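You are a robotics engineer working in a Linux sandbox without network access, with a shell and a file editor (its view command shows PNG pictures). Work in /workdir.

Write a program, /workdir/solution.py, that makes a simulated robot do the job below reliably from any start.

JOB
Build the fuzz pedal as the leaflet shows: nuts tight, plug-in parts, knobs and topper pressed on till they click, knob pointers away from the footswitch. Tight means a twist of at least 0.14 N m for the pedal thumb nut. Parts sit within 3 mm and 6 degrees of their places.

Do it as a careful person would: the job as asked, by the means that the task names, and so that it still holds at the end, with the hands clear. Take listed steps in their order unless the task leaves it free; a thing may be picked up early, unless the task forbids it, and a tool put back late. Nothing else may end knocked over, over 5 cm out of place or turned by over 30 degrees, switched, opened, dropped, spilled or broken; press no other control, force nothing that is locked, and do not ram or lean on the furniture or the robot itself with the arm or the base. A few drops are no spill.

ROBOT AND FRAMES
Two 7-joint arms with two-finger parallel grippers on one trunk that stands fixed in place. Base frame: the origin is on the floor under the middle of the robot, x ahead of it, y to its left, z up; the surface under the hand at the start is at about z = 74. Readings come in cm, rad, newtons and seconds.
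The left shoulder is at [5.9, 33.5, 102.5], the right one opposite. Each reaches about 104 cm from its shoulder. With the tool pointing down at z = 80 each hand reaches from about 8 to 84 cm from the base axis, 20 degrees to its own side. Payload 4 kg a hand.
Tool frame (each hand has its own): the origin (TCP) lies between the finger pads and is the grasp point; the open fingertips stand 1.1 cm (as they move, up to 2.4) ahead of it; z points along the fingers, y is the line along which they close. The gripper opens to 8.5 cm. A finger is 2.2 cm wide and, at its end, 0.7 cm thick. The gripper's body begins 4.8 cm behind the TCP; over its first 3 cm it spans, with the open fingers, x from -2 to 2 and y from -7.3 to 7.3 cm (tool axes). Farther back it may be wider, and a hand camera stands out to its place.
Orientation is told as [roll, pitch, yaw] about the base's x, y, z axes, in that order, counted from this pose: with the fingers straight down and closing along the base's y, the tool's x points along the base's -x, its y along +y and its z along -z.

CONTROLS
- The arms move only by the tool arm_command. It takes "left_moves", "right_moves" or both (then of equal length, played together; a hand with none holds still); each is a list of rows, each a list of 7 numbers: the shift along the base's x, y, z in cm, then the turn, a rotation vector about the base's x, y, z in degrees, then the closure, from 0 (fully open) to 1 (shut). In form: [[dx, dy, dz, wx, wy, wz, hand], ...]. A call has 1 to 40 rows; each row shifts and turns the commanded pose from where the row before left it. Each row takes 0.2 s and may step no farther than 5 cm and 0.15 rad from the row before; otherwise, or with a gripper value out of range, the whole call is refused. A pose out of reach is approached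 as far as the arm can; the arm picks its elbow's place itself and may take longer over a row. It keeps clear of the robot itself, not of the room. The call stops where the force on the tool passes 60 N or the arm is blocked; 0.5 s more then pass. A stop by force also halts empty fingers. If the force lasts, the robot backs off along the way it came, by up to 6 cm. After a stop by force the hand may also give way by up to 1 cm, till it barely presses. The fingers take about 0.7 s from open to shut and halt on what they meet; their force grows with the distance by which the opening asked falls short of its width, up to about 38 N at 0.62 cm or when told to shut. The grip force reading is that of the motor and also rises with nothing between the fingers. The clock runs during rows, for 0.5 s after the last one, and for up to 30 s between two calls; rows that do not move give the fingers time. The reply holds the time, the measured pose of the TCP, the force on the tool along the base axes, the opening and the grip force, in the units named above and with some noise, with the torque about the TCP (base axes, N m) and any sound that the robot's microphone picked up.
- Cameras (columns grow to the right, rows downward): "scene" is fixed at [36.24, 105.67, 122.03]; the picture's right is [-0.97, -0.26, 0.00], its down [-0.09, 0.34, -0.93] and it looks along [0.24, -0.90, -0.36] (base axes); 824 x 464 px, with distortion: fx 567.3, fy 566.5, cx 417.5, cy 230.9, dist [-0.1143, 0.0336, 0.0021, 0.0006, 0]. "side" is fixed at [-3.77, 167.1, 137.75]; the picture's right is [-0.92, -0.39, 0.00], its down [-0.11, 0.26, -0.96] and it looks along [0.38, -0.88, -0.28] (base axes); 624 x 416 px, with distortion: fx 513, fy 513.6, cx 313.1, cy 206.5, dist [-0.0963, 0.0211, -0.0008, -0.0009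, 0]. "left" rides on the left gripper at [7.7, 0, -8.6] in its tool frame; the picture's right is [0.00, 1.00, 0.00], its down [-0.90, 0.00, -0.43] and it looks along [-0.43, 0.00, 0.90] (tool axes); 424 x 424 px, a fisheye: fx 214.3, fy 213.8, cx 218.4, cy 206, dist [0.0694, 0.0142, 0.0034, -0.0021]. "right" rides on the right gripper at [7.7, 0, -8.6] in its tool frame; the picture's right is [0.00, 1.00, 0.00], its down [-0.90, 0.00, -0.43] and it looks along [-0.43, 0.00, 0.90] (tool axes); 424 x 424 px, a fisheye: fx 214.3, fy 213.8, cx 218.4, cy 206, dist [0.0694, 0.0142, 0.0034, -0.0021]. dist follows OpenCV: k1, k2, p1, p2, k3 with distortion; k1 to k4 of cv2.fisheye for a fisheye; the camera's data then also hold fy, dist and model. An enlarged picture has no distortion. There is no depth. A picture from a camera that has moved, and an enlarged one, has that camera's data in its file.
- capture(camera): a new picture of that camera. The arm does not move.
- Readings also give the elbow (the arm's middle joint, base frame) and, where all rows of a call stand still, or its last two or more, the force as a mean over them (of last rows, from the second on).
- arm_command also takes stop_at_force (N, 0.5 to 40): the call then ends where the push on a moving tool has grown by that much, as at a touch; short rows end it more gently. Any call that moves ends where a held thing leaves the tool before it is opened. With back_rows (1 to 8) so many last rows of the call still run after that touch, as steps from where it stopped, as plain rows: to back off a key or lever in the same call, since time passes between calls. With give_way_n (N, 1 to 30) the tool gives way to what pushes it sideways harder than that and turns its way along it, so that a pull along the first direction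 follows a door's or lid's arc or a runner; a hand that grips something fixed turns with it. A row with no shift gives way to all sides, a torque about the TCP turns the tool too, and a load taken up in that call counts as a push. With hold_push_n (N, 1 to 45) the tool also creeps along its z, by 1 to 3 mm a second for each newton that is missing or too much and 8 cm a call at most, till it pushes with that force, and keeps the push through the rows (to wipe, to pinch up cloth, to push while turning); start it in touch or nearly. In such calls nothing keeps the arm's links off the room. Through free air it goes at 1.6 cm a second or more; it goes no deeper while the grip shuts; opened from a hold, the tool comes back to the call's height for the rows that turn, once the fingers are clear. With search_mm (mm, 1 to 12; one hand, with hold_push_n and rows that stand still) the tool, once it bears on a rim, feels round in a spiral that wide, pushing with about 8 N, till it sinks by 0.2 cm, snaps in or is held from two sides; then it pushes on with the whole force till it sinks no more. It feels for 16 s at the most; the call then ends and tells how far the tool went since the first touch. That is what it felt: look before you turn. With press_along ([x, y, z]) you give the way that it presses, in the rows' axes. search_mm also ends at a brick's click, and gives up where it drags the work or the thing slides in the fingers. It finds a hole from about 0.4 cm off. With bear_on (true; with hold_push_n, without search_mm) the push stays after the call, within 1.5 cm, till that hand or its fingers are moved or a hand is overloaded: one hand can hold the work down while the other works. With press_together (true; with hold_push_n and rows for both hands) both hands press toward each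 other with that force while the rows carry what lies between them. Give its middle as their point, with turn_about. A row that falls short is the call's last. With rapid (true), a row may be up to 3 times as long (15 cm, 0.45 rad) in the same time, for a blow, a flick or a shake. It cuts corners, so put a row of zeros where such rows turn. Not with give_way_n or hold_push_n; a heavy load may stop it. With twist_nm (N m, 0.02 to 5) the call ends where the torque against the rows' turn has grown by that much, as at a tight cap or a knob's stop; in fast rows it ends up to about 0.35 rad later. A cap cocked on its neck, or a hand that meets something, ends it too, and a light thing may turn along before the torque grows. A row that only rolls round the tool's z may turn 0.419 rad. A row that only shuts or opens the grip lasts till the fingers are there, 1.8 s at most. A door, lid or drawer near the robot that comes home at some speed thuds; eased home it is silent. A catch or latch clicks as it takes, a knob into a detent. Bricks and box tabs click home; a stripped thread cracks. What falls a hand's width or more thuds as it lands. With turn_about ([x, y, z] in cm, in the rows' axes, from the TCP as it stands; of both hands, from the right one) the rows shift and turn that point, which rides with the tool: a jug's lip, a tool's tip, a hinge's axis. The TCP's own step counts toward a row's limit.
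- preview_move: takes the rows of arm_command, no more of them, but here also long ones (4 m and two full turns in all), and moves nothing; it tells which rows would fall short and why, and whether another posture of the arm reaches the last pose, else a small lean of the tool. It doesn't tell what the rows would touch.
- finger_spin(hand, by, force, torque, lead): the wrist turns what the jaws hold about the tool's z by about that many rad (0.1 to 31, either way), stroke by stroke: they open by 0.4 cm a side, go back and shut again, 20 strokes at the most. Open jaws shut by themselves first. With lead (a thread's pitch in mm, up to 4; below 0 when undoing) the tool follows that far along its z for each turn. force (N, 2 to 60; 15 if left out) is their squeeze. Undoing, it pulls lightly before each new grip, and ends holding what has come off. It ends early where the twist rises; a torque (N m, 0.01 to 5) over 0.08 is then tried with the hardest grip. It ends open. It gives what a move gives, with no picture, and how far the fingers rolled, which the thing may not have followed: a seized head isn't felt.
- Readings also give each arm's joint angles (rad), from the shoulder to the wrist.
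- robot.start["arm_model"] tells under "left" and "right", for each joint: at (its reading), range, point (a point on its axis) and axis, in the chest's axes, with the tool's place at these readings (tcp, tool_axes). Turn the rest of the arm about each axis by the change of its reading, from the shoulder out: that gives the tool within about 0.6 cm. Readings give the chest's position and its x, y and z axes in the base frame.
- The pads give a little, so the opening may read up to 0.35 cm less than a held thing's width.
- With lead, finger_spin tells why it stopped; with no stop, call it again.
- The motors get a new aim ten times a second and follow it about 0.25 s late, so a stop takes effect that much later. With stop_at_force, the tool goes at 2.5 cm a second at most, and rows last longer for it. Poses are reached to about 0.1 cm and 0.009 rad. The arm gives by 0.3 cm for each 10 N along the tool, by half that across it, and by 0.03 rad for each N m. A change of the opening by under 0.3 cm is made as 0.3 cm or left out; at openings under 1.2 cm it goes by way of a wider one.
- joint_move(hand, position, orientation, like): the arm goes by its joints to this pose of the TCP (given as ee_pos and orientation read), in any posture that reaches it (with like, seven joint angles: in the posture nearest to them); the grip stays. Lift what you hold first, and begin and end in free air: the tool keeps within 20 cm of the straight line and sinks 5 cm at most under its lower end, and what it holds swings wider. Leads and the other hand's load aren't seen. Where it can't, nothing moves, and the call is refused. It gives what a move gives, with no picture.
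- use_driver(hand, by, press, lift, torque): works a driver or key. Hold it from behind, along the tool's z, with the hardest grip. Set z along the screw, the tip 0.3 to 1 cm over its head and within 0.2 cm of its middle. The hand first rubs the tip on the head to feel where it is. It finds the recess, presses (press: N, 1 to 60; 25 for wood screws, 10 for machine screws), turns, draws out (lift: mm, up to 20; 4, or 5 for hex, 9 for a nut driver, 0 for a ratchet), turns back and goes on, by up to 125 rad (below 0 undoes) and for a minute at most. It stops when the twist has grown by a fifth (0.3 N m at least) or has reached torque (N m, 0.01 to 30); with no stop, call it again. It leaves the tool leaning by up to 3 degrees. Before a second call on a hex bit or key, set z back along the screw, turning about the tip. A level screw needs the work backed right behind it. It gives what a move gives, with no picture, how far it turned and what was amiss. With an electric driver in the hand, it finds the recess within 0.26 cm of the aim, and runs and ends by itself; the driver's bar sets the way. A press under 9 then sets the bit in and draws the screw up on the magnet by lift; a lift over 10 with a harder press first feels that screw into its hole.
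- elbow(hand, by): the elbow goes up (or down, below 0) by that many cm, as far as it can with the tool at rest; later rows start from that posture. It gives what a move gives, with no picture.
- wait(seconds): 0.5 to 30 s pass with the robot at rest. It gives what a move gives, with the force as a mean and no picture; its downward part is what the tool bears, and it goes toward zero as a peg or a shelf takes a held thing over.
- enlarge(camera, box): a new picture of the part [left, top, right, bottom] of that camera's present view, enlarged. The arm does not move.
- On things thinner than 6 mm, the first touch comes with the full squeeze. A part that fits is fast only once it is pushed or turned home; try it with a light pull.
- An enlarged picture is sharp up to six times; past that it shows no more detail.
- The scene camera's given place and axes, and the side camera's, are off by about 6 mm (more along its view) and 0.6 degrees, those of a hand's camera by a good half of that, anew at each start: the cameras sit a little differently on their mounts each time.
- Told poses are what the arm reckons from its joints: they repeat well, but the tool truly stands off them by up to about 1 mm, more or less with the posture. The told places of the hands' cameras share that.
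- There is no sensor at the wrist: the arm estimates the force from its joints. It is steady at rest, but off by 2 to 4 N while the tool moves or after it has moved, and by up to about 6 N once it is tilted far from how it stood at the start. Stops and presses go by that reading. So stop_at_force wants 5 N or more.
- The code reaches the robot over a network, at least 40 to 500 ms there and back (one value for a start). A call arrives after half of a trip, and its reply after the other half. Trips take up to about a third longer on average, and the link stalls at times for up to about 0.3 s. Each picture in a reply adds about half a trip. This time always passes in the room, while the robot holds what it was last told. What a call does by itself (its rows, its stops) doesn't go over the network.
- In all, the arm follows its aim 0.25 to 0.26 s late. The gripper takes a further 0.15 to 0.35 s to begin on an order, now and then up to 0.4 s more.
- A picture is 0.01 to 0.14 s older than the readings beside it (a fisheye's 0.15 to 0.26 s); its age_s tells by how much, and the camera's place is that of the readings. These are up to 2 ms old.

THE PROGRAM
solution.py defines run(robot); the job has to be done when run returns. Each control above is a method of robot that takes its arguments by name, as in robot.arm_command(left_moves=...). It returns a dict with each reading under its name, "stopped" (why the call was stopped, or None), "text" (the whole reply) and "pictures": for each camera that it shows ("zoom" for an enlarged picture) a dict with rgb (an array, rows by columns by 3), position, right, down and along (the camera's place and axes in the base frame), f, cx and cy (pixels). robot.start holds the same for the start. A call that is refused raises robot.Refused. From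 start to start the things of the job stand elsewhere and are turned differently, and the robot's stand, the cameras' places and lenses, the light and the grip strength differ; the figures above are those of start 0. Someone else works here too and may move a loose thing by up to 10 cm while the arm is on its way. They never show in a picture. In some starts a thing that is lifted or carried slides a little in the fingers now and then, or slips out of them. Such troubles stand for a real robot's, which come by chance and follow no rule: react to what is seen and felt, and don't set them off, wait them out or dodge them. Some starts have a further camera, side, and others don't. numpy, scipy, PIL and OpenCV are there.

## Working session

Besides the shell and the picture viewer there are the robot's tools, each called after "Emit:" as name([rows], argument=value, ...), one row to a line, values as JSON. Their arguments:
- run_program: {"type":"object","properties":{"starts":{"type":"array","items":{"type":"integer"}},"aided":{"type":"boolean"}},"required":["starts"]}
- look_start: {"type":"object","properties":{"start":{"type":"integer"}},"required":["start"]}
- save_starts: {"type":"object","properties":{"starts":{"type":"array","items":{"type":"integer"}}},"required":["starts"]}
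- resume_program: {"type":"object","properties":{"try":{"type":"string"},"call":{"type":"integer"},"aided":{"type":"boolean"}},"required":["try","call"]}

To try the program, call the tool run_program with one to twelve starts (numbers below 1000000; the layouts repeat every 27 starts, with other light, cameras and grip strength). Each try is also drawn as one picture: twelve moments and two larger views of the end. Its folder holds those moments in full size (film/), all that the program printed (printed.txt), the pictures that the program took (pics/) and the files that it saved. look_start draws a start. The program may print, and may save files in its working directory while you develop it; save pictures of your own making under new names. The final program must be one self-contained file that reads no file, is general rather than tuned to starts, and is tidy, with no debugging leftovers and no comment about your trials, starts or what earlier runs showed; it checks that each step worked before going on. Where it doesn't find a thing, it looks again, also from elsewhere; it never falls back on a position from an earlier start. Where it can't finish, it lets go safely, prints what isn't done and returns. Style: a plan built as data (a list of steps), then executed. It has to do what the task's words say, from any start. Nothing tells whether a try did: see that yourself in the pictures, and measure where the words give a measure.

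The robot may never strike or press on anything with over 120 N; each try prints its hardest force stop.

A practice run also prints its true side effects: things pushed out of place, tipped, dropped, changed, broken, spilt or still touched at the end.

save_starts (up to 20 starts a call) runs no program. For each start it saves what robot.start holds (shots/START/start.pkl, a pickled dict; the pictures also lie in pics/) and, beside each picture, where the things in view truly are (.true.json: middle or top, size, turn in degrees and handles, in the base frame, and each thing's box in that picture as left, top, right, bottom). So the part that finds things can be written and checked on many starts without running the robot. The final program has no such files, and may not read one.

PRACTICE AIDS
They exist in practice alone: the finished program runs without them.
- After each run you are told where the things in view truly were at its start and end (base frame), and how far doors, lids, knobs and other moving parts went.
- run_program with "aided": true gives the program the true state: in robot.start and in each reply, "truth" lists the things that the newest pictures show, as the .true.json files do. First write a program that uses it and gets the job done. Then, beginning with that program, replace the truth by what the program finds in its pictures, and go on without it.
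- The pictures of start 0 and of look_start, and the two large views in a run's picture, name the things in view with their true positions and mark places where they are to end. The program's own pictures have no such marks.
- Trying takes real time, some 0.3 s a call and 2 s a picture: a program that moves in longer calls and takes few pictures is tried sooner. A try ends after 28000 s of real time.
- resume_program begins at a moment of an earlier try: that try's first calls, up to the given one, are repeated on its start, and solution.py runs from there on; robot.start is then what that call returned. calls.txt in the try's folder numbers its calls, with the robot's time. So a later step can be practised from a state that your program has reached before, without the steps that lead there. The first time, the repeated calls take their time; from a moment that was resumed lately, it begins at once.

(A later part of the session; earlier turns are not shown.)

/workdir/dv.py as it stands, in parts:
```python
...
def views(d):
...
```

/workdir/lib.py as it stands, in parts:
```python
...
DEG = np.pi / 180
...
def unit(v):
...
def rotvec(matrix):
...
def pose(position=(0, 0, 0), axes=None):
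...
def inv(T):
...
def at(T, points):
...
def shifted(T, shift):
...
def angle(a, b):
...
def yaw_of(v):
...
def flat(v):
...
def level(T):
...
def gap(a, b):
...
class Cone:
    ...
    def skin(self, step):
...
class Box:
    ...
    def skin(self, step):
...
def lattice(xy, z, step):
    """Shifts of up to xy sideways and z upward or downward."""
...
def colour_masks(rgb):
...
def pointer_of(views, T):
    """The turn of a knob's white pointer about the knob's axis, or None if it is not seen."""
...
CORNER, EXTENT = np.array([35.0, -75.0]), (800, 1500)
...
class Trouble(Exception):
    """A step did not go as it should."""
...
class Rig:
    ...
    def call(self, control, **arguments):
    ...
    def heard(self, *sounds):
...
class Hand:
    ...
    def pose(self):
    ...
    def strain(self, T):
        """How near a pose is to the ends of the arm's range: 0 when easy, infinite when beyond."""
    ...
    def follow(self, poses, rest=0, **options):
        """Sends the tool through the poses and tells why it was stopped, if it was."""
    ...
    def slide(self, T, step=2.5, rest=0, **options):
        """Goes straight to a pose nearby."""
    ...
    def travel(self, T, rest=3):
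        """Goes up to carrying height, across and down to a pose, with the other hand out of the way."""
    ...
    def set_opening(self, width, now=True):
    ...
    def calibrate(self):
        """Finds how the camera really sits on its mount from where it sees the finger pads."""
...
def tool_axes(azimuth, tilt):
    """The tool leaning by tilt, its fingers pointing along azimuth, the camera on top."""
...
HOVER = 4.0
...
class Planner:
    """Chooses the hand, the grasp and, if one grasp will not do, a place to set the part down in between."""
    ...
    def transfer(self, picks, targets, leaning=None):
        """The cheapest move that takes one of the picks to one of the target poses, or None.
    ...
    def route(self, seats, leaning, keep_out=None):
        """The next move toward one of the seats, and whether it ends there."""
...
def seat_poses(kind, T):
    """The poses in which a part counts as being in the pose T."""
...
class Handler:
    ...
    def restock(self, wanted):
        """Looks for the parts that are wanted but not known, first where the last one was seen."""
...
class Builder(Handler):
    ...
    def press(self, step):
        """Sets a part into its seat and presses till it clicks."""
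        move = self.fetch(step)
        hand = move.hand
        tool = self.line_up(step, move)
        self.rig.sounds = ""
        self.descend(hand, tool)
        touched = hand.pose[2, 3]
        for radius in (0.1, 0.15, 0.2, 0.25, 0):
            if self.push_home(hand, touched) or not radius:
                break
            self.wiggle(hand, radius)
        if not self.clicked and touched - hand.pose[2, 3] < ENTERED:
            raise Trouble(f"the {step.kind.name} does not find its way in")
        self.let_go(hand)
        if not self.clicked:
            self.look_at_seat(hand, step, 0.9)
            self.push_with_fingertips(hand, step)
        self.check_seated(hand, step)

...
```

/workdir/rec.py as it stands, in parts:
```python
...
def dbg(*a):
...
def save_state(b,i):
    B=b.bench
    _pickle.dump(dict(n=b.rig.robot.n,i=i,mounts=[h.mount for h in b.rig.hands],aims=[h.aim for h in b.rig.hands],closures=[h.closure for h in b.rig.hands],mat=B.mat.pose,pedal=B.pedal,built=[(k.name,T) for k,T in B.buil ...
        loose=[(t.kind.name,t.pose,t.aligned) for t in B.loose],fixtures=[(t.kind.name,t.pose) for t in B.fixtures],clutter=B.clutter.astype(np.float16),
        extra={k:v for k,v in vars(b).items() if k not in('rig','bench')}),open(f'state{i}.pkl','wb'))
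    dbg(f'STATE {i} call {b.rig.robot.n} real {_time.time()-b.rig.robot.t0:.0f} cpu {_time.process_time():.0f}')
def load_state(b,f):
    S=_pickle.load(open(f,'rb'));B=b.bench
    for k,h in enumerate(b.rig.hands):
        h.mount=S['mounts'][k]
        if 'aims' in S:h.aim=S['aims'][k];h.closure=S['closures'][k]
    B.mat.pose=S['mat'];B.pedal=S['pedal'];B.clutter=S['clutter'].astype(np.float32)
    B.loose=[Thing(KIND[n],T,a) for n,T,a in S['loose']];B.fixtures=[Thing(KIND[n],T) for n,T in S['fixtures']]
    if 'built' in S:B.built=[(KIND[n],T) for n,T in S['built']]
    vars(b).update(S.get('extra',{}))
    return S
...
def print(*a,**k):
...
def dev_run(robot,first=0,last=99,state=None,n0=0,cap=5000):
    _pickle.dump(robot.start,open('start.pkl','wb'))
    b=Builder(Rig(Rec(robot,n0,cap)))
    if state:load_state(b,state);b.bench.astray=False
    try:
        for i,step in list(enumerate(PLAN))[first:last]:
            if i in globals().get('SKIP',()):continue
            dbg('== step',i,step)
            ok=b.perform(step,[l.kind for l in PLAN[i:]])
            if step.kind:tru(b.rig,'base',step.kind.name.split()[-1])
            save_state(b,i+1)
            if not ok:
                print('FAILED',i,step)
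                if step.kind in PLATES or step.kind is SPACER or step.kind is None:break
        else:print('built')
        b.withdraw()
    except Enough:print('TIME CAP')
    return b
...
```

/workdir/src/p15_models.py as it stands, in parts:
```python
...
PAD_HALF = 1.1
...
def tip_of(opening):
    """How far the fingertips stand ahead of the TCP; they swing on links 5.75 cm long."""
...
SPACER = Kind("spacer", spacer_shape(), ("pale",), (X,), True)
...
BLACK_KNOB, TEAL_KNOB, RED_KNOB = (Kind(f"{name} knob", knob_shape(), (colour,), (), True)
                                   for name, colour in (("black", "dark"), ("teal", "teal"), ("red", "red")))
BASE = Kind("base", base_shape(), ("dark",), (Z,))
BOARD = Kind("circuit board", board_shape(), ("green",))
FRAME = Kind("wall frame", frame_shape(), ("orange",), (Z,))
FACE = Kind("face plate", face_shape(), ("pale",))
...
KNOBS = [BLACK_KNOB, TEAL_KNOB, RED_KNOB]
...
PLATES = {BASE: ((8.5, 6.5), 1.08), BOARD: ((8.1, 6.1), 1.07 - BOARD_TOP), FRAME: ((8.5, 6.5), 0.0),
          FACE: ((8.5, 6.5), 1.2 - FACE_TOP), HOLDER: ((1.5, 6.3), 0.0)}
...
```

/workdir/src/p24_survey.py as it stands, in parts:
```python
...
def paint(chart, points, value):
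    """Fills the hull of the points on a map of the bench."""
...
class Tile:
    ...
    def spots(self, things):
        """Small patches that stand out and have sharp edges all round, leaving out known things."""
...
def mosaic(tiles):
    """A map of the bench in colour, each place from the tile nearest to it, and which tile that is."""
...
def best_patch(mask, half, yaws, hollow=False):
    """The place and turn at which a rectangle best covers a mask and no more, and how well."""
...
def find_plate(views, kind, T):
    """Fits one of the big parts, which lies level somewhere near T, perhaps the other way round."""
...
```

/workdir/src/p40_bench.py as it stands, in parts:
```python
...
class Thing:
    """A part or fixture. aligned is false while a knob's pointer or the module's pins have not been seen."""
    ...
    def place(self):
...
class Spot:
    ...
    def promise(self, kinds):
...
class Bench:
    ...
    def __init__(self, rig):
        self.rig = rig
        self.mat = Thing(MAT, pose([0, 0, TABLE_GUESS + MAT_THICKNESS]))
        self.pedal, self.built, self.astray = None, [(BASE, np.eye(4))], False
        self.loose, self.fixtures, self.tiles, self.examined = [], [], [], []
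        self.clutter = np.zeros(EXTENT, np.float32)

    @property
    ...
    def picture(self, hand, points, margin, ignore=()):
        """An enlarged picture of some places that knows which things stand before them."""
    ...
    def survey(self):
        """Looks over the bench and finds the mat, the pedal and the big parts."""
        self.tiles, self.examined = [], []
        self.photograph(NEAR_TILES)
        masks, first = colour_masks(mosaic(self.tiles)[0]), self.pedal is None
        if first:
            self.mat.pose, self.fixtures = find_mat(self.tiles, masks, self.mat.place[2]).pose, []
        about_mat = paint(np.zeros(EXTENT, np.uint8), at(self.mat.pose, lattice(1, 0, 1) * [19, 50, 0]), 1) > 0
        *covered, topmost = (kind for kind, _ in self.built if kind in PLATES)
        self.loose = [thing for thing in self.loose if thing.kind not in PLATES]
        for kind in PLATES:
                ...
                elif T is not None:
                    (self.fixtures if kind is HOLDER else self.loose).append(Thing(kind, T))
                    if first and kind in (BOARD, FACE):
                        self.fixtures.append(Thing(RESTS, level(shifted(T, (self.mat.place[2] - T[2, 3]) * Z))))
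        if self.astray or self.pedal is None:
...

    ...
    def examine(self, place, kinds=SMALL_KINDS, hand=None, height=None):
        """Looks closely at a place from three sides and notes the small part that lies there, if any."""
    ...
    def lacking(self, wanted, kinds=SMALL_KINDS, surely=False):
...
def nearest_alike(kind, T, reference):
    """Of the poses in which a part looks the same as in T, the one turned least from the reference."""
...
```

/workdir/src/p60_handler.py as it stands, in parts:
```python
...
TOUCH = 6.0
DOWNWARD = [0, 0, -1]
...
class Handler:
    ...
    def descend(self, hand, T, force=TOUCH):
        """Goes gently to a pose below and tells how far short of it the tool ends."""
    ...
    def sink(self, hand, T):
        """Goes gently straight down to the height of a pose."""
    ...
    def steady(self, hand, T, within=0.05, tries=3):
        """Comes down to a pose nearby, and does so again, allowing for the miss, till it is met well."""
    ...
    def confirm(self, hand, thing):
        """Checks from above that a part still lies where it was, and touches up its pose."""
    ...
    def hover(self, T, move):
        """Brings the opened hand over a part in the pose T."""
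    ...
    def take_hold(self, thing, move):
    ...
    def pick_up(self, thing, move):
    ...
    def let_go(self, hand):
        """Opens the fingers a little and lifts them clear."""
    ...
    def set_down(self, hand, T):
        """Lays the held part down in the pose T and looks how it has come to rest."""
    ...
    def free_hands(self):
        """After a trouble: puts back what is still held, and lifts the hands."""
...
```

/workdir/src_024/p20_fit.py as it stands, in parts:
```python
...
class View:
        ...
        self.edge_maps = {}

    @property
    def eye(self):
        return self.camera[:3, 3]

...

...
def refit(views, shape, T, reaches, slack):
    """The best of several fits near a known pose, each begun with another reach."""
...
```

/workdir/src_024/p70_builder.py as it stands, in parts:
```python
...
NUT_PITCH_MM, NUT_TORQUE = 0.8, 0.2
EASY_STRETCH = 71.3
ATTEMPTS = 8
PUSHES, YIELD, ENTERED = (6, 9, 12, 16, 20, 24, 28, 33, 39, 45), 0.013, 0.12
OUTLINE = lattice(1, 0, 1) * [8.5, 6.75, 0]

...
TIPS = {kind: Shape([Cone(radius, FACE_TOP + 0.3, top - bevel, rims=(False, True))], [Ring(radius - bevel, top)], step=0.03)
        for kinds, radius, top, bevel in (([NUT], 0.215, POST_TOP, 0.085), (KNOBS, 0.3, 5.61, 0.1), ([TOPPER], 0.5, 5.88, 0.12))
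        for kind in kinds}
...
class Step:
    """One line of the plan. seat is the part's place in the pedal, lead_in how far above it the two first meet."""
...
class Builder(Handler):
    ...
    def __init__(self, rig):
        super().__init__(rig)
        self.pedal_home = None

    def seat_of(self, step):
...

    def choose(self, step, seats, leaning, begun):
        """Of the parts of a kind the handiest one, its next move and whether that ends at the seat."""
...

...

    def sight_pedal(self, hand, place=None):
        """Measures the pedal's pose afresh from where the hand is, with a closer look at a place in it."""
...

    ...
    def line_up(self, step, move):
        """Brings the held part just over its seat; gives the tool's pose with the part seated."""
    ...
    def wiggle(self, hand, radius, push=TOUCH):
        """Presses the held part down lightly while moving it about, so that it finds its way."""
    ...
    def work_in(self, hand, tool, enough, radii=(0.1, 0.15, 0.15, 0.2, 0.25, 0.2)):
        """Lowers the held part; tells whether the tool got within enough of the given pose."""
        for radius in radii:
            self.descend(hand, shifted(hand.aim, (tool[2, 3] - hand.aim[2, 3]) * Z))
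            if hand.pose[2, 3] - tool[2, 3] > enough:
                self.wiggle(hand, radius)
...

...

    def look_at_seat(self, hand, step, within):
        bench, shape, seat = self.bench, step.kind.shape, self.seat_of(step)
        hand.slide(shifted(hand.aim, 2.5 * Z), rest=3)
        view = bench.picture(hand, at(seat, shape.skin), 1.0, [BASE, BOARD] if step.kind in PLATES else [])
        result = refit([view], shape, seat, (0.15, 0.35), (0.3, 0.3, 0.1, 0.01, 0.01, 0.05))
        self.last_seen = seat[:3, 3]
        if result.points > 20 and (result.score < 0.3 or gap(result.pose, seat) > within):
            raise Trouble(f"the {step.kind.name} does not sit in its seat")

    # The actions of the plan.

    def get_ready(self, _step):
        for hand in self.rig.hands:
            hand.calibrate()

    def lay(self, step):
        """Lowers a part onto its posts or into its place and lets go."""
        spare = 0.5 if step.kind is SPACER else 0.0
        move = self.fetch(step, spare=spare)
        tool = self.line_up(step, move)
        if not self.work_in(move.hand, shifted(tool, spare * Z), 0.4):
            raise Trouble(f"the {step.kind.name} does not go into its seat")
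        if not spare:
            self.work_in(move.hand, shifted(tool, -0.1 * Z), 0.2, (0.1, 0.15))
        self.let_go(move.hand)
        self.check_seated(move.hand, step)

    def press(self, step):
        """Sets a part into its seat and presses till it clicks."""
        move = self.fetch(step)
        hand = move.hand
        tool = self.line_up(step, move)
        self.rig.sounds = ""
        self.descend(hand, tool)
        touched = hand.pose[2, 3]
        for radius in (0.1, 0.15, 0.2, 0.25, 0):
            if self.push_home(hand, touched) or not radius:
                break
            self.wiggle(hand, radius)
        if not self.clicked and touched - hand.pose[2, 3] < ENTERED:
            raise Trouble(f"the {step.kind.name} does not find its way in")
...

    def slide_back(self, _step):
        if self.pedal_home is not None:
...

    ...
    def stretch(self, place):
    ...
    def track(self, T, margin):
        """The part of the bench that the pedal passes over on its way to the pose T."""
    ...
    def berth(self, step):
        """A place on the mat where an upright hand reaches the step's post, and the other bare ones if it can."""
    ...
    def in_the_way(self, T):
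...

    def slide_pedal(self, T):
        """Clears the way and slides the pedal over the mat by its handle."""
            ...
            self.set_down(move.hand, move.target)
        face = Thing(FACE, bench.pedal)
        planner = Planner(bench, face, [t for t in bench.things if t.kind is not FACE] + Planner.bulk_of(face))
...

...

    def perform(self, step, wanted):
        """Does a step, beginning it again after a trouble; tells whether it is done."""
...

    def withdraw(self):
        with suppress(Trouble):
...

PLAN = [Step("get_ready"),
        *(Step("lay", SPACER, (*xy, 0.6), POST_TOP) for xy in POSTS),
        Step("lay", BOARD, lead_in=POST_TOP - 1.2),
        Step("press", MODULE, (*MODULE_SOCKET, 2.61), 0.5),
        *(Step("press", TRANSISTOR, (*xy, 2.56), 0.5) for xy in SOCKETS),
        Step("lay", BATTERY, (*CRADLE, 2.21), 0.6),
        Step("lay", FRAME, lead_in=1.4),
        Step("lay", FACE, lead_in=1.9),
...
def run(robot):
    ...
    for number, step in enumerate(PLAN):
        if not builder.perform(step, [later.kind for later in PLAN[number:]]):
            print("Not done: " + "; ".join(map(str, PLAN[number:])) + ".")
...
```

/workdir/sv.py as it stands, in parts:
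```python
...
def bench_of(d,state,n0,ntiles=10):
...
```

```bash
cd /workdir && python3 pr.py 024_start{4,6,7,8,9,10,11,12,13} 2>&1 | cut -c1-230 | grep -v '^== step [678]' | head -120
```

```text
#### 024_start4
  272 press T[73.1,2.6,79.1]^1 0@1 3@9 10@13 21@16 51@19* T[73.1,2.6,78.6]^1
  297 press T[73.1,6.7,79.0]^1 0@6 12@8 45@9* T[73.1,6.7,78.5]^0
  340 press T[73.1,-1.7,79.0]^1 0@-1 17@9 47@9* T[73.2,-1.6,78.5]^1
== step 17 press the topper
  420 press None 0@0 2@9 66@7* None
== step 18 press the black knob
!! Trying to press the black knob: there is no way to take hold of the black knob.
!! Trying to press the black knob: there is no way to take hold of the black knob.
!! Trying to press the black knob: there is no way to take hold of the black knob.
!! Trying to press the black knob: there is no way to take hold of the black knob.
!! FAILED 18 press the black knob
== step 19 press the teal knob
  527 press None 0@1 3@8 4@12 5@16 W5@6 5@9 6@12 8@15 W6@7 7@9 8@12 9@16 W6@7 7@9 8@12 9@16 W4@7 5@8 6@12 8@16
!! Trying to press the teal knob: the teal knob does not find its way in.
  574 press None 0@2 3@8 5@12 7@16 W1@6 3@9 4@11 8@16 W1@6 2@8 5@12 8@15 W1@6 4@9 6@12 9@16 W2@6 3@9 7@12 8@16
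!! Trying to press the teal knob: the teal knob does not find its way in.
  621 press None 0@2 2@10 3@12 4@16 W2@6 3@9 3@12 5@16 W1@6 2@9 3@12 4@16 W2@6 3@9 4@12 5@15
#### 024_start6
  482 press T[73.1,-12.5,79.1]^0 0@2 3@9 5@12 12@16 W7@6 8@9 9@12 12@16 W9@7 9@10 10@12 12@16 W10@6 11@10 10@12 12@16 W13@7 14@8 15@12 21@16 38@20 52@23 53@29 55@32 57@39 98@44* T[73.2,-12.4,78.6]^0
  545 press T[73.2,-8.3,79.0]^2 0@-2 24@8 47@12* T[73.2,-8.3,78.6]^3
  569 press T[73.1,-16.7,79.0]^2 0@4 8@8 29@11 58@15* T[73.2,-16.8,78.5]^2
== step 17 press the topper
  660 press None 0@1 4@9 5@12 16@15* None
== step 18 press the black knob
  684 press T[76.2,-9.0,82.6]^1 0@-1 101@6* T[76.1,-9.0,81.6]^0
== step 19 press the teal knob
!! Trying to press the teal knob: the teal knob is no longer where it was.
!! Trying to press the teal knob: the teal knob is no longer where it was.
!! Trying to press the teal knob: the teal knob is no longer where it was.
  769 press None 0@1 1@9 1@12 107@13* None
== step 20 press the red knob
  792 press None 0@2 3@8 4@12 6@16 W1@7 1@9 2@12 3@15 W2@6
#### 024_start7
  285 press T[73.1,-2.6,79.1]^1 0@-1 15@9 29@11 50@16* T[73.2,-2.5,78.6]^0
  329 press T[73.1,1.7,78.9]^1 0@-2 38@8* T[73.2,1.7,78.5]^0
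!! Trying to press the transistor: the transistor is no longer where it was.
  406 press T[73.2,-6.7,79.0]^3 0@1 19@9 26@11 55@15* T[73.2,-6.7,78.5]^2
== step 17 press the topper
  515 press None 0@-2 5@10 6@12 17@15* None
== step 18 press the black knob
  558 press None 0@-0 4@8 5@11 5@16 W1@7 2@9 3@12 5@15 W3@6 4@9 5@12 15@15* None
== step 19 press the teal knob
  591 press None 0@-1 97@2* None
== step 20 press the red knob
  615 press None 0@-0 3@9 4@12 4@16 W2@6 3@9 4@13 5@15 W0@6 1@9 2@12 3@16 W1@7 1@8 2@12 3@16 W2@6 3@9 4@11 5@15
!! Trying to press the red knob: the red knob does not find its way in.
  663 press None 0@-1 88@8 89@11 91@15 112@17 122@23* None
#### 024_start8
  315 press T[73.1,-7.5,79.1]^1 0@5 7@9 12@12 17@15 57@17* T[73.2,-7.5,78.6]^1
  360 press T[73.2,-3.4,79.0]^0 0@1 15@8 25@12 49@16* T[73.2,-3.3,78.5]^0
  382 press T[73.1,-11.8,79.0]^1 0@6 16@8 45@10* T[73.2,-11.7,78.5]^0
== step 17 press the topper
  468 press None 0@2 5@9 4@12 18@15* None
== step 18 press the black knob
  493 press None 0@-1 5@8 8@12 9@15 W4@6 5@9 6@12 8@15 W6@6 7@9 7@12 9@16 W5@6 6@9 8@12 16@15* None
== step 19 press the teal knob
  527 press None 0@-1 76@8 79@12 91@15* None
== step 20 press the red knob
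  553 press None 0@2 2@8 4@11 14@16* None
#### 024_start9
  280 press T[73.1,-7.6,79.0]^2 0@-1 15@8 40@9* T[73.2,-7.6,78.6]^1
  323 press T[73.2,-3.3,78.8]^3 0@2 10@7* T[73.1,-3.3,78.7]^3
  362 press T[73.2,-11.7,79.0]^1 0@-0 16@9 24@11 49@16* T[73.2,-11.7,78.5]^2
== step 17 press the topper
  446 press None 0@2 52@8 54@12 57@16 66@20 79@24 98@27* None
== step 18 press the black knob
  474 press T[76.1,-4.1,81.8]^0 0@2 14@9 14@11 16@16 19@20 28@24* T[76.2,-4.0,81.6]^0
== step 19 press the teal knob
  519 press None 0@-2 96@8 97@12 98@16 100@19 125@23* None
== step 20 press the red knob
  545 press None 0@3 95@2 97@11 98@16 100@19 110@24* None
#### 024_start10
  350 press T[73.2,-7.6,79.1]^1 0@2 2@8 5@12 5@16 W3@6 4@9 5@12 6@16 W5@6 6@9 8@12 9@16 W5@5 6@10 7@12 13@16 15@20 17@23 19@27 78@30* T[73.2,-7.6,78.6]^0
!! Trying to press the module: the module does not sit in its seat.
!! Trying to press the module: the module did not stay where it was set down.
!! Trying to press the module: no module is to be seen.
#### 024_start11
#### 024_start12
  277 press T[73.1,-7.5,79.1]^0 0@1 5@9 11@11 29@15 31@20 62@23* T[73.2,-7.5,78.6]^0
  321 press T[73.1,-3.4,78.9]^1 0@3 37@7* T[73.1,-3.4,78.6]^1
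  360 press T[73.1,-11.8,78.9]^4 0@6 18@8 34@12* T[73.1,-11.8,78.6]^4
== step 17 press the topper
  446 press None 0@3 4@9 4@12 17@15* None
== step 18 press the black knob
  490 press T[76.0,-4.2,81.7]^0 0@1 4@8 5@12 6@16 W4@6 5@10 5@12 6@15 W3@6 4@8 5@12 6@16 W4@6 4@8 5@12 6@16 W3@7 4@9 5@12 8@16
!! Trying to press the black knob: the black knob does not find its way in.
  538 press T[75.9,-4.2,81.7]^0 0@2 2@9 2@12 2@16 W-3@6 -2@9 -1@12 0@16 W-2@7 -2@9 -1@12 0@16 W0@6 1@9 2@12 3@16 W0@7 0@9 1@11 3@16
!! Trying to press the black knob: the black knob does not find its way in.
  586 press T[75.8,-4.0,81.7]^0 0@2 2@8 2@12 3@16 W0@7 1@8 2@11 3@16 W1@7 1@8 2@12 3@15 W-1@6 0@9 0@12 1@16 W-2@7 -1@9 0@12 1@16
!! Trying to press the black knob: the black knob does not find its way in.
  634 press T[75.7,-4.1,81.7]^1 0@0 3@8 4@12 4@16 W2@6 3@9 4@12 2@16
#### 024_start13
  709 press T[73.1,-12.6,79.1]^3 0@2 5@8 7@12 13@15 31@19 33@24 64@27* T[73.2,-12.5,78.6]^0
  754 press T[73.1,-8.4,78.8]^1 0@6 25@7* T[73.1,-8.4,78.5]^1
  775 press T[73.1,-16.9,79.0]^5 0@4 20@9 40@11* T[73.1,-16.8,78.6]^5
== step 17 press the topper
  884 press None 0@2 48@6 51@11 52@16 62@20* None
== step 18 press the black knob
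```

```bash
cd /workdir && cat > /tmp/edit.py <<'EOF'
import re
p='src/p70_builder.py';t=open(p).read()
def sub(a,b,cnt=1):
    global t
    assert t.count(a)>=1,a
    t=t.replace(a,b,cnt)
def between(a,b,new):
    global t
    i=t.index(a);j=t.index(b,i);t=t[:i]+new+t[j:]
sub('PUSHES, YIELD, ENTERED = (6, 9, 12, 16, 20, 24, 28, 33, 39, 45), 0.013, 0.12\n',
    'PUSHES, YIELD = (6, 9, 12, 16, 20, 24, 28, 33, 39, 45), 0.013\nPOINTER_PLAY = 3.5 * DEG\n')
sub('        self.pedal_home = None\n','        self.pedal_home, self.wanted = None, []\n')
between('    def choose(self','    def sight_pedal','''    def standing(self, step, height):
        """The loose part that a trouble has left in the step's seat, at most so high over it, if there is one."""
        seat = self.seat_of(step)
        for thing in self.bench.loose:
            T = nearest_alike(thing.kind, thing.pose, seat)
            upright = angle(T[:3, 2], Z) < (2 if step.kind in PLATES else 12) * DEG
            aligned = abs(rotvec(inv(seat) @ T)[2]) < (POINTER_PLAY if step.kind in KNOBS else 8 * DEG)
            near = np.linalg.norm(flat(T[:3, 3] - seat[:3, 3])) < 0.4 and T[2, 3] - seat[2, 3] < height
            if thing.kind is step.kind and near and upright and aligned:
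                return thing
        return None

    def choose(self, step, seats, leaning, begun):
        """Of the parts of a kind the handiest one, its next move and whether that ends at the seat."""
        things = [thing for thing in self.bench.loose if thing.kind is step.kind]
        for thing in sorted(things, key=lambda thing: (thing is not begun, not thing.sure, gap(thing.pose, self.bench.pedal))):
            covers = thing.kind in PLATES and gap(thing.pose, self.bench.pedal) < 11
            move, final = Planner(self.bench, thing).route([self.bench.ready[thing.kind]] if covers else seats, leaning)
            if move:
                return thing, move, final and not covers
        self.bench.loose, self.last_seen = [thing for thing in self.bench.loose if thing not in things], None
        raise Trouble(f"there is no way to take hold of the {step.kind.name}" if things else f"no {step.kind.name} is to be seen")

    def fetch(self, step, leaning=in_good_view, spare=0.0):
        """Gets a part into a hand in such a way that it can go to its seat."""
        thing = None
        for _ in range(5):
            seats = seat_poses(step.kind, shifted(self.seat_of(step), spare * Z))
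            thing, move, final = self.choose(step, seats, leaning, thing)
            if final and step.kind in PLATES:
                self.hover(shifted(move.target, (step.lead_in - 2) * Z), move)
                self.sight_pedal(move.hand)
            self.pick_up(thing, move)
            if final:
                return move
            thing = self.set_down(move.hand, move.target)
        raise Trouble(f"the {step.kind.name} does not come to lie the right way")

''')
sub('            self.descend(hand, shifted(hand.aim, (tool[2, 3] - hand.aim[2, 3]) * Z))\n','            self.sink(hand, tool)\n')
between('    @property\n    def clicked','    def slide_back','''    def look_at_seat(self, hand, step, within):
        """The pose of a part that has just been let go; it has to be within so much of its seat."""
        shape, seat, big = step.kind.shape, self.seat_of(step), step.kind in PLATES
        self.last_seen = seat[:3, 3]
        hand.slide(shifted(hand.aim, 2.5 * Z), rest=3)
        view = self.bench.picture(hand, at(seat, shape.skin), 1.0, [BASE, BOARD] if big else [])
        result = refit([view], shape, seat, (0.2, 0.4, 0.7) if big else (0.15, 0.35), (0.4, 0.4, 0.1, 0.01, 0.01, 0.05))
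        if result.points > 20 and (result.score < 0.3 or gap(result.pose, seat) > within):
            raise Trouble(f"the {step.kind.name} does not sit in its seat")
        T = pose(result.pose[:3, 3], seat[:3, :3])
        if step.kind in KNOBS and abs(pointer_of([view], T) or 0) > POINTER_PLAY:
            raise Trouble(f"the pointer of the {step.kind.name} is askew")
        return T

    def note_built(self, step):
        seat = self.seat_of(step)
        self.bench.loose = [thing for thing in self.bench.loose if thing.kind is not step.kind or gap(thing.pose, seat) > 1.5]
        self.bench.built.append((step.kind, pose(step.seat)))
        self.last_seen = None

    # Push fits.

    @property
    def clicked(self):
        return self.rig.heard("snap", "click")

    def push_home(self, hand, home, trial, limit):
        """Pushes down ever harder till it clicks, then eases off; tells whether the part is well in.

        home is the tool's height with the part right in. The push stays within trial till the part is felt to
        sink, then within limit. Under a push the arm yields away from its shoulder, so it is drawn back by as much.
        """
        start, aim, heights = hand.pose[:3, 3], hand.aim, [hand.pose[2, 3]]
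        for before, push in itertools.pairwise(PUSHES):
            sinks = heights[-1] < home + 0.3 or len(heights) > 1 and heights[-1] < heights[1] - 0.08
            if self.clicked or push > (limit if sinks else min(trial, limit)) or heights[-1] < home - 0.4:
                break
            back = YIELD * (push - before) * unit(flat(hand.shoulder - start)) + 0.7 * flat(start - hand.pose[:3, 3])
            hand.follow([shifted(hand.aim, back)], 4, hold_push_n=push, press_along=DOWNWARD)
            heights.append(hand.pose[2, 3])
        if len(heights) > 1:
            hand.follow([shifted(hand.aim, flat(aim[:3, 3] - hand.aim[:3, 3]))], 4, hold_push_n=TOUCH, press_along=DOWNWARD)
        return self.clicked or heights[-1] < home + 0.3

    def plug_in(self, step):
        """Sets a part into its seat and pushes as hard as it keeps its place in the fingers; gives its pose."""
        move = self.fetch(step)
        hand = move.hand
        tool = self.line_up(step, move)
        self.sink(hand, tool)
        for trial, radius in ((16, 0.1), (16, 0.15), (20, 0.2), (24, 0.25), (28, None)):
            if self.push_home(hand, tool[2, 3], trial, 16 if step.kind in TIPS else 33):
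                break
            if radius is None:
                raise Trouble(f"the {step.kind.name} does not find its way in")
            self.wiggle(hand, radius)
        self.let_go(hand)
        return self.seat_of(step) if self.clicked else self.look_at_seat(hand, step, 0.8)

    def push_with_fingertips(self, step, T):
        """Presses on a part that stands in its seat, in the pose T, but has not clicked."""
        top = np.array([*T[:2, 3], self.seat_of(step)[2, 3] + step.kind.shape.skin[:, 2].max()])
        ways = []
        for hand, tilt in itertools.product(self.rig.hands, np.arange(0, 36, 5) * DEG):
            axes = tool_axes(yaw_of(top - hand.shoulder), tilt)
            tool = pose(top - axes @ [-PAD_HALF * (tilt > 0), 0, tip_of(0)], axes)
            ways.append((hand.strain(shifted(tool, HOVER * Z)) + 2 * tilt + 0.02 * gap(hand.pose, tool), hand, tool))
        _, hand, tool = min(ways, key=lambda way: way[0])
        self.last_seen = T[:3, 3]
        hand.set_opening(0, now=False)
        hand.travel(shifted(tool, HOVER * Z))
        self.steady(hand, shifted(tool, 1.2 * Z))
        self.sink(hand, shifted(tool, -0.2 * Z))
        self.push_home(hand, tool[2, 3], PUSHES[-1], PUSHES[-1])
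        hand.slide(shifted(hand.aim, 2.5 * Z), 0.9)
        hand.set_opening(3)

    # Nuts.

    def spin(self, hand, by, **options):
        """Spins the nut in the fingers along its thread and gives what the robot tells of it."""
        text = self.rig.call("finger_spin", hand=hand.name, by=by, lead=NUT_PITCH_MM * np.sign(by), **options)["text"]
        hand.aim = hand.pose
        return text

    def take_on_post(self, step, nut):
        """Takes hold of a nut that was left on its post and eases it; gives the hand and its pose with the nut tight."""
        nut.pose = level(nut.pose)
        planner = Planner(self.bench, nut)
        move = planner.transfer(planner.picks(nut.pose), [nut.pose], straight_down)
        if move is None:
            raise Trouble("no hand can take the nut on its post")
        hand = move.hand
        self.hover(nut.pose, move)
        self.bench.loose.remove(nut)
        self.last_seen = nut.place
        self.confirm(hand, nut)
        self.take_hold(nut, move)
        tool = shifted(hand.aim, (self.seat_of(step)[2, 3] - nut.place[2]) * Z)
        self.spin(hand, -2)
        hand.set_opening(0)
        return hand, tool

    # The actions of the plan.

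    def get_ready(self, _step):
        for hand in self.rig.hands:
            hand.calibrate()

    def take_stock(self, _step):
        self.bench.take_stock(self.wanted)

    def lay(self, step):
        """Lowers a part onto its posts or into its place and lets go."""
        if not self.standing(step, 0.3):
            spare = 0.5 if step.kind is SPACER else 0.0
            move = self.fetch(step, spare=spare)
            tool = self.line_up(step, move)
            if not self.work_in(move.hand, shifted(tool, spare * Z), 0.4):
                raise Trouble(f"the {step.kind.name} does not go into its seat")
            if not spare:
                self.work_in(move.hand, shifted(tool, -0.1 * Z), 0.2, (0.1, 0.15))
            self.let_go(move.hand)
            self.look_at_seat(move.hand, step, 1.0 if step.kind in PLATES else 0.6)
        self.note_built(step)

    def press(self, step):
        """Sets a part into its seat and presses till it clicks."""
        if not self.clicked:
            thing = self.standing(step, 0.4)
            T = thing.pose if thing else self.plug_in(step)
            if not self.clicked:
                self.push_with_fingertips(step, T)
        if not self.clicked:
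            self.bench.loose = [thing for thing in self.bench.loose if thing.kind is not step.kind or gap(thing.pose, T) > 1.5]
            raise Trouble(f"the {step.kind.name} does not click home")
        self.note_built(step)

    def screw(self, step):
        """Sets a nut on its post and spins it down till it is tight."""
        if self.stretch(self.seat_of(step)[:3, 3]) > EASY_STRETCH + 0.7:
            self.pedal_home = self.bench.pedal if self.pedal_home is None else self.pedal_home
            self.slide_pedal(self.berth(step))
        if nut := self.standing(step, step.lead_in - 0.2):
            hand, tool = self.take_on_post(step, nut)
        else:
            move = self.fetch(step, straight_down)
            hand, tool = move.hand, self.line_up(step, move)
            if not self.work_in(hand, tool, step.lead_in - 0.22):
                raise Trouble("the nut does not go onto its post")
        hand.load, self.last_seen = None, self.seat_of(step)[:3, 3]
        for _ in range(4):
            text = self.spin(hand, 25, torque=NUT_TORQUE)
            if "stopped" in text:
                break
        short = hand.pose[2, 3] - tool[2, 3]
        self.let_go(hand)
        if "torque asked for" not in text or short > 0.45:
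            raise Trouble("the nut did not come tight on the face plate")
        self.look_at_seat(hand, step, 0.6)
        self.note_built(step)

    def make_room(self, _step):
        self.clear_way(self.bench.pedal)

''')
between('    def slide_pedal(self, T):','        face = Thing(FACE, bench.pedal)','''    def hemmed_in(self, thing, T):
        """Whether the closed pedal, in the pose T, would leave the fingers too little room to take a small part."""
        if thing.kind in PLATES or (abs(at(inv(T), thing.place)[:2]) > np.add(PLATES[BASE][0], 7)).any():
            return False
        around = [t for t in self.bench.loose + self.bench.fixtures if t is not thing]
        picks = Planner(self.bench, thing, around + [Thing(kind, T) for kind in (BASE, BOARD, FRAME, FACE)]).picks(thing.pose)
        return not picks or picks[0][3].min() > 6

    def clear_way(self, T):
        """Moves aside the small parts that the pedal would meet on its way to the pose T, or hem in there."""
        for thing in list(self.bench.loose):
            if thing in self.bench.loose and thing.kind not in PLATES and (thing in self.in_the_way(T) or self.hemmed_in(thing, T)):
                move, _ = Planner(self.bench, thing).route([], None, self.track(T, 5))
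                if move:
                    self.pick_up(thing, move)
                    self.set_down(move.hand, move.target)

    def slide_pedal(self, T):
        """Clears the way and slides the pedal over the mat by its handle."""
        bench = self.bench
        self.clear_way(T)
''')
between('    def perform(self','    def withdraw','''    def restock(self, step, kinds):
        """Looks for the pedal if it has strayed and for lacking parts of these kinds, first where one was last seen."""
        bench = self.bench
        small = [kind for kind in bench.lacking(self.wanted, kinds) if kind not in PLATES]
        if small and self.last_seen is not None:
            seat = self.seat_of(step)[:3, 3]
            with suppress(OutOfReach):
                bench.examine(self.last_seen, small, height=seat[2] + 0.3 if np.linalg.norm(flat(seat - self.last_seen)) < 1 else None)
        if bench.astray or bench.lacking(self.wanted, kinds):
            bench.take_stock(self.wanted)

    def perform(self, step, later):
        """Does a step, beginning it again after a trouble; tells whether it is done."""
        self.wanted, self.rig.sounds = [each.kind for each in (step, *later) if each.kind], ""
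        for attempt in range(ATTEMPTS):
            try:
                self.free_hands()
                if self.bench.pedal is not None and not self.clicked:
                    self.restock(step, set(self.wanted) if attempt else [step.kind])
                getattr(self, step.action)(step)
                return True
            except Trouble as trouble:
                print(f"Trying to {step}: {trouble}.")
        return False

''')
sub('PLAN = [Step("get_ready"),\n','PLAN = [Step("get_ready"),\n        Step("take_stock"),\n')
sub('        Step("lay", FRAME','        Step("make_room"),\n        Step("lay", FRAME')
sub('builder.perform(step, [later.kind for later in PLAN[number:]])','builder.perform(step, PLAN[number + 1:])')
open(p,'w').write(t)
EOF
python3 /tmp/edit.py && cat src/p20_fit.py | sed -n 95,177p
```

```text
class Fit:
    pose: np.ndarray
    score: float
    points: int


def firmness(contrast):
    return contrast ** 2 / (contrast ** 2 + FAINT ** 2)


def match(view, shape, T, reach):
    """Edge matches of a shape in a view: points, their motion, their misses in pixels, their weights."""
    points, uv, normals = view.outline(shape, T)
    if not len(points):
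        return points, points, np.zeros(0), np.zeros(0)
    miss, contrast = view.find_edges(uv, normals, reach)
    return points, view.motion(points, normals), miss, firmness(contrast)


def fit(views, shape, T, reach=0.2, slack=(1, 1, 1, 1, 1, 1), prior=None):
    """Moves the shape till its edges lie on the pictures' edges.

    reach is how far off (cm) it may be at first; slack is how far it may differ from the prior
    along and about x, y and z. A list of shapes gives one for each view.
    """
    shapes = shape if isinstance(shape, list) else [shape] * len(views)
    prior = T if prior is None else prior
    scale = np.mean([v.f / np.linalg.norm(v.eye - T[:3, 3]) for v in views])
    stiffness = np.diag(16 / np.square(slack))
    for pixels in np.geomspace(max(reach * scale, 3), 2, 7):
        points, motion, miss, firm = map(np.concatenate, zip(*(match(*p, T, pixels) for p in zip(views, shapes))))
        J = np.concatenate([motion, np.cross(points - T[:3, 3], motion)], 1)
        off = np.concatenate([prior[:3, 3] - T[:3, 3], rotvec(prior[:3, :3] @ T[:3, :3].T)])
        step = np.zeros(6)
        for width in (0.6, 0.4, 0.3):
            weight = firm / (1 + ((miss - J @ step) / max(width * pixels, 0.8)) ** 2) ** 2
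            H = J.T @ (J * weight[:, None]) + stiffness
            step = np.linalg.solve(H, J.T @ (weight * miss) + stiffness @ off)
        T = pose(T[:3, 3] + step[:3], rot(step[3:]) @ T[:3, :3])
    return Fit(T, *agreement(views, shapes, T))


def refit(views, shape, T, reaches, slack):
    """The best of several fits near a known pose, each begun with another reach."""
    fits = [fit(views, shape, fit(views, shape, T, reach, slack).pose, 0.07, slack, T) for reach in reaches]
    return max(fits, key=lambda result: result.score)


def agreement(views, shapes, T):
    """The share of the visible edge points that lie on an edge, and how many are visible."""
    shapes = shapes if isinstance(shapes, list) else [shapes] * len(views)
    _, _, miss, firm = map(np.concatenate, zip(*(match(*p, T, 3) for p in zip(views, shapes))))
    return float((firm * np.exp(-(miss / 1.8) ** 2)).sum() / max(len(miss), 1)), len(miss)


def lattice(xy, z, step):
    """Shifts of up to xy sideways and z upward or downward."""
    ranges = [np.arange(-int(r / step), int(r / step) + 1) * step for r in (xy, xy, z)]
    return np.stack(np.meshgrid(*ranges), -1).reshape(-1, 3)


def scan(views, shape, poses, shifts, tolerance):
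    """Tries each pose with each shift; gives for each pose its best score and place, the best first."""
    shapes = shape if isinstance(shape, list) else [shape] * len(views)
    middle = poses[0][:3, 3]
    tables = []
    for view in views:
        moves = np.round(view.pixels(middle + shifts) - view.pixels(middle)).astype(int).clip(-200, 200)
        pad = int(abs(moves).max())
        edges = np.pad(view.edge_map(tolerance * view.f / np.linalg.norm(view.eye - middle)), ((0, 0), (pad, pad), (pad, pad)))
        moves, which = np.unique(moves @ [1, edges.shape[2]], return_inverse=True)
        tables.append((edges, pad, moves, which))
    found = []
    for T in poses:
        total, count = np.zeros(len(shifts)), 4
        for view, shape, (edges, pad, moves, which) in zip(views, shapes, tables):
            _, uv, normals = view.outline(shape, T, rough=True)
            layer = np.round(np.arctan2(normals[:, 1], normals[:, 0]) * 8 / np.pi).astype(int) % 8
            index = np.ravel_multi_index((layer, *(np.round(uv).astype(int) + pad).T[::-1]), edges.shape)
            total += edges.ravel()[index[:, None] + moves].sum(0, dtype=np.uint32)[which]
            count += len(uv)
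        found.append((total.max() / count / 255, shifted(T, shifts[total.argmax()])))
    return sorted(found, key=lambda entry: -entry[0])
```

```bash
cd /workdir && cat > /tmp/edit.py <<'EOF'
p='src/p70_builder.py';t=open(p).read()
def sub(a,b,cnt=1):
    global t
    assert t.count(a)>=1,a
    t=t.replace(a,b,cnt)
def between(a,b,new):
    global t
    i=t.index(a);j=t.index(b,i);t=t[:i]+new+t[j:]
between('    def standing(self','    def choose','''    def standing(self, step, height):
        """The loose part that a trouble has left in the step's seat, at most so high over it, if there is one."""
        kind, seat = step.kind, self.seat_of(step)
        for thing in (thing for thing in self.bench.loose if thing.kind is kind):
            off = inv(seat) @ nearest_alike(kind, thing.pose, seat)
            upright = angle(off[:3, 2], Z) < (2 if kind in PLATES else 12) * DEG
            aligned = abs(rotvec(off)[2]) < (POINTER_PLAY * thing.aligned if kind in KNOBS else 8 * DEG)
            if upright and aligned and np.hypot(*off[:2, 3]) < 0.4 and off[2, 3] < height:
                return thing
        return None

''')
sub('gap(thing.pose, self.bench.pedal) < 11','np.linalg.norm(flat(thing.place - self.bench.pedal[:3, 3])) < 11')
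sub('"""The pose of a part that has just been let go; it has to be within so much of its seat."""','"""Notes where a part that has just been let go stands; it has to be within so much of its seat."""')
sub('''        T = pose(result.pose[:3, 3], seat[:3, :3])
        if step.kind in KNOBS and abs(pointer_of([view], T) or 0) > POINTER_PLAY:
            raise Trouble(f"the pointer of the {step.kind.name} is askew")
        return T
''','''        thing = Thing(step.kind, pose(result.pose[:3, 3], seat[:3, :3]))
        if step.kind in KNOBS and abs(pointer_of([view], thing.pose) or 0) > POINTER_PLAY:
            raise Trouble(f"the pointer of the {step.kind.name} is askew")
        self.bench.loose.append(thing)
        return thing
''')
sub('''pushes as hard as it keeps its place in the fingers; gives its pose."""''','''pushes no harder than it keeps its place in the fingers; gives the hand."""''')
sub('''        return self.seat_of(step) if self.clicked else self.look_at_seat(hand, step, 0.8)
''','''        return hand
''')
sub('''    def push_with_fingertips(self, step, T):
        """Presses on a part that stands in its seat, in the pose T, but has not clicked."""
        top = np.array([*T[:2, 3], self''','''    def push_with_fingertips(self, step, thing):
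        """Presses on a part that stands in its seat but has not clicked."""
        top = np.array([*thing.place[:2], self''')
sub('''        self.last_seen = T[:3, 3]
        hand.set_opening(0, now=False)
        hand.travel(shifted(tool, HOVER * Z))
''','''        hand.set_opening(0, now=False)
        hand.travel(shifted(tool, HOVER * Z))
        self.bench.loose.remove(thing)
''')
sub('''        hand.set_opening(3)
''','''        hand.set_opening(3)
        if not self.clicked:
            self.look_at_seat(hand, step, 0.8)
            raise Trouble(f"the {step.kind.name} does not click home")
''')
between('        if not self.clicked:\n            thing = self.standing(step, 0.4)','        self.note_built(step)','''        self.rig.sounds = ""
        thing = self.standing(step, 0.4)
        hand = None if thing else self.plug_in(step)
        if not self.clicked:
            self.push_with_fingertips(step, thing or self.look_at_seat(hand, step, 0.8))
''')
sub('''        self.wanted, self.rig.sounds = [each.kind for each in (step, *later) if each.kind], ""''','''        self.wanted = [each.kind for each in (step, *later) if each.kind]''')
sub(' is not None and not self.clicked:',' is not None:')
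open(p,'w').write(t)
p='src/p40_bench.py';t=open(p).read()
sub('''        self.clutter = np.zeros(EXTENT, np.float32)
''','''        self.ready, self.clutter = {}, np.zeros(EXTENT, np.float32)
''')
sub('''.append(Thing(kind, T))
''','''.append(Thing(kind, T))
                    self.ready.setdefault(kind, shifted(T, 0.15 * Z))
''')
open(p,'w').write(t)
p='rec.py';t=open(p).read()
sub("ok=b.perform(step,[l.kind for l in PLAN[i:]])","ok=b.perform(step,PLAN[i+1:])")
sub("if step.kind in PLATES or step.kind is SPACER or step.kind is None:break","if step.kind in PLATES or step.kind is SPACER or step.kind is None:break\n            if globals().get('AFTER'):AFTER(b,i,step)")
sub("    vars(b).update(S.get('extra',{}))","    vars(b).update(S.get('extra',{}));B.ready={t.kind:shifted(t.pose,.15*Z) for t in B.loose if t.kind in PLATES}")
sub("if k not in('rig','bench')","if k not in('rig','bench','wanted')")
t+='''
_pointer=pointer_of
def pointer_of(views,T):
    r=_pointer(views,T);who=_s._getframe(1).f_code.co_name
    if who in('look_at_seat','look_at_load','AFTER'):dbg(f'  {views[-1].n} pointer {who}',None if r is None else round(r/DEG,1))
    return r
'''
open(p,'w').write(t)
EOF
python3 /tmp/edit.py && python3 build.py && python3 -c "import lib" && cat sv.py t28.py && python3 -m pyflakes lib.py 2>&1 | head
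```

```text
"""python3 sv.py rundir firstcall stateName: redo the survey's spots offline"""
from dv import *
import sys
from types import SimpleNamespace as NS
def bench_of(d,state,n0,ntiles=10):
    S=pickle.load(open(f'{d}/state{state}.pkl','rb'))
    rig=Rig(NS(start=pickle.load(open(d+'/start.pkl','rb'))));B=Bench(rig)
    B.mat.pose=S['mat'];B.pedal=S['pedal'];B.clutter=S['clutter'].astype(np.float32);B.astray=False
    B.loose=[Thing(KIND[n],T,a) for n,T,a in S['loose']];B.fixtures=[Thing(KIND[n],T) for n,T in S['fixtures']]
    B.built=[(KIND[n],T) for n,T in S['built']]
    if n0 is not None:
        V=[]
        for r in iviews(d):
            if r['n']>=n0 and r['tag']=='photograph':V.append(mk(r))
            if len(V)==ntiles:break
        B.tiles=[Tile(v,m,B.mat.place[2]+.2) for v,m in zip(V,NEAR_TILES)]
    return B
if __name__=='__main__':
    B=bench_of('runs/'+sys.argv[1],sys.argv[3],int(sys.argv[2]))
    keep=B.loose;B.loose=[t for t in keep if t.kind in PLATES]
    rgb,src=mosaic(B.tiles);im=rgb[..., ::-1].copy()
    for i,(s,p,e) in enumerate(B.spots(False)[:40]):
        r,c=cells(p);cv2.circle(im,(int(c),int(r)),14,(255,0,255),1)
    im=np.ascontiguousarray(im[::-1,::-1][150:720,150:1350])
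    for i,(s,p,e) in enumerate(B.spots(False)[:40]):
        r,c=cells(p);cv2.putText(im,f'{s:.2f}',(1499-int(c)-150+10,799-int(r)-150),0,.4,(0,255,255),1)
    cv2.imwrite('pics/a.png',im)
from dv import *
import sys
for k in (2,4,6,7,8,9,12,13):
    d=f'runs/024_start{k}';L=loadall(d+'/log.pkl');out=[]
    last={}
    for n,name,kk,q in L:
        for t in q.get('truth') or []:
            if t['centre'][2]>78 and t['name'] not in('pedal wall frame',):last[t['name'][:14]+str(round(t['centre'][1]/3) if 'trans' in t['name'] else '')]=t
    b=last['pedal base']
    print(k,'base',b['centre'],b['yaw'],'|',' '.join(f"{n}:{np.round(np.subtract(t['centre'],b['centre']),1).tolist()} y{t['yaw']} t{t['tilt']};" for n,t in last.items() if n!='pedal base' and abs(t['centre'][1]-b['centre'][1])<7 and abs(t['centre'][0]-b['centre'][0])<8 and 'spacer' not in n))
    F=[f for f in loadall(d+'/fits.pkl') if f['who']=='look_at_seat' and 'knob' in f['shape']]
    for f in F:
        v=pick(d,f['n'][0])[0];p=pointer_of([v],f['T0']+(f['T']-f['T0'])*[0,0,0,1])
        print('   ',f['shape'],None if p is None else round(p/DEG,1))
python3.13: No module named pyflakes
```

```bash
cd /workdir && cat > t31.py <<'EOF'
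from sv import *
import glob,re
for k in (11,13,6,4):
    d=f'runs/024_start{k}'
    st=sorted(glob.glob(d+'/stateS*.pkl'),key=lambda f:int(re.findall(r'S(\d+)',f)[0]))[0]
    B=bench_of(d,re.findall(r'state(S\d+)',st)[0],0)
    keep=B.loose;B.loose=[t for t in keep if t.kind in PLATES]
    S=B.spots(False)
    print(k,len(S),'found',len(keep))
    for kinds in ([TEAL_KNOB],[RED_KNOB],[BLACK_KNOB]):
        R=[s for s in sorted(S,key=lambda s:-s.promise(kinds)) if not any(np.linalg.norm(flat(t.place-s.place))<2 for t in keep if t.kind not in kinds and t.kind not in PLATES)][:5]
        print('  ',kinds[0].name,[np.round(t.place[:2],1).tolist() for t in keep if t.kind in kinds],' '.join(f'{s.place[:2].round(1)}{s.promise(kinds):.2f}' for s in R))
    masks=colour_masks(mosaic(B.tiles)[0]);about_mat = paint(np.zeros(EXTENT, np.uint8), at(B.mat.pose, lattice(1, 0, 1) * [19, 50, 0]), 1) > 0
    out=[]
    for kind in PLATES:
        cover,T=best_patch(masks[kind.colours[0]]&about_mat,PLATES[kind][0],np.arange(-90,90,5)*DEG,kind is FRAME)
        f=find_plate([t.view for t in B.tiles],kind,shifted(T,(B.mat.place[2]+PLATES[kind][1])*Z));out.append(f'{kind.name} {cover:.2f} {f.score:.2f}')
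    print('  ',out)
EOF
time python3 t31.py
```

```text
11 196 found 18
   teal knob [] [ 72.3 -42.3]0.62 [ 71.7 -42.3]0.48 [89.  46.2]0.38 [ 53.2 -12. ]0.34 [51.6 -8.2]0.32
   red knob [[60.5, -35.2]] [ 60.6 -35.2]1.00 [ 60.6 -35.2]0.67 [ 78.5 -41.3]0.57 [ 83.3 -44.7]0.55 [ 80.5 -44.7]0.47
   black knob [[75.5, -33.0]] [ 75.6 -33. ]1.00 [ 75.6 -33. ]0.84 [ 75.2 -32.7]0.61 [ 75.3 -32.4]0.57 [ 78.8 -50.5]0.56
   ['base 0.91 0.71', 'circuit board 0.69 0.73', 'wall frame 0.51 0.65', 'face plate 0.87 0.71', 'holder 0.94 0.56']
13 213 found 18
   teal knob [[68.3, -49.2]] [ 67.6 -49. ]0.99 [ 69.  -48.9]0.93 [90.2 44.4]0.39 [90.  47.9]0.34 [88.8 36.1]0.32
   red knob [] [ 72.7 -51.8]0.62 [ 79.8 -53.1]0.58 [ 85.1 -56.3]0.54 [ 77.  -53.3]0.51 [ 71.8 -51.4]0.49
   black knob [[86.3, -35.5]] [ 86.1 -35.6]1.00 [ 85.5 -34.7]0.68 [ 79.8 -53.1]0.58 [ 85.1 -56.3]0.54 [88.8 36.1]0.48
   ['base 0.94 0.79', 'circuit board 0.82 0.89', 'wall frame 0.41 0.90', 'face plate 0.79 0.93', 'holder 0.92 0.73']
6 206 found 19
   teal knob [[74.2, -49.3]] [ 74.4 -49. ]0.99 [ 72.5 -48.5]0.40 [90.3 44.2]0.38 [89.9 47.8]0.29 [90.4 35.7]0.23
   red knob [[66.3, -53.1]] [ 65.8 -52.5]1.00 [ 66.7 -52.1]0.77 [ 79.  -52.2]0.56 [ 83.8 -55.9]0.54 [ 76.1 -52.2]0.52
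   black knob [[84.3, -18.2]] [ 84.2 -18. ]0.98 [90.3 44.2]0.70 [ 79.  -52.2]0.56 [ 83.8 -55.9]0.54 [ 84.3 -18. ]0.53
   ['base 0.95 0.79', 'circuit board 0.82 0.87', 'wall frame 0.49 0.86', 'face plate 0.82 0.92', 'holder 0.94 0.68']
4 195 found 19
   teal knob [[64.9, -29.6]] [ 64.5 -29.1]1.00 [ 64.7 -29.3]0.79 [96.9  2.9]0.56 [88.5 51.1]0.39 [96.6 -0.2]0.34
   red knob [[60.0, -30.0]] [ 59.9 -30. ]1.00 [ 59.8 -29.7]0.81 [ 79.  -37.6]0.58 [96.1  1.4]0.55 [ 83.8 -41.4]0.55
   black knob [[84.1, -2.2]] [83.8 -1.4]0.99 [88.5 51.1]0.97 [97.9  4.5]0.57 [96.9  2.9]0.56 [ 83.8 -41.4]0.53
   ['base 0.90 0.80', 'circuit board 0.79 0.86', 'wall frame 0.53 0.80', 'face plate 0.77 0.85', 'holder 0.94 0.71']
real	0m35.040s
user	0m39.267s
sys	0m0.336s
```

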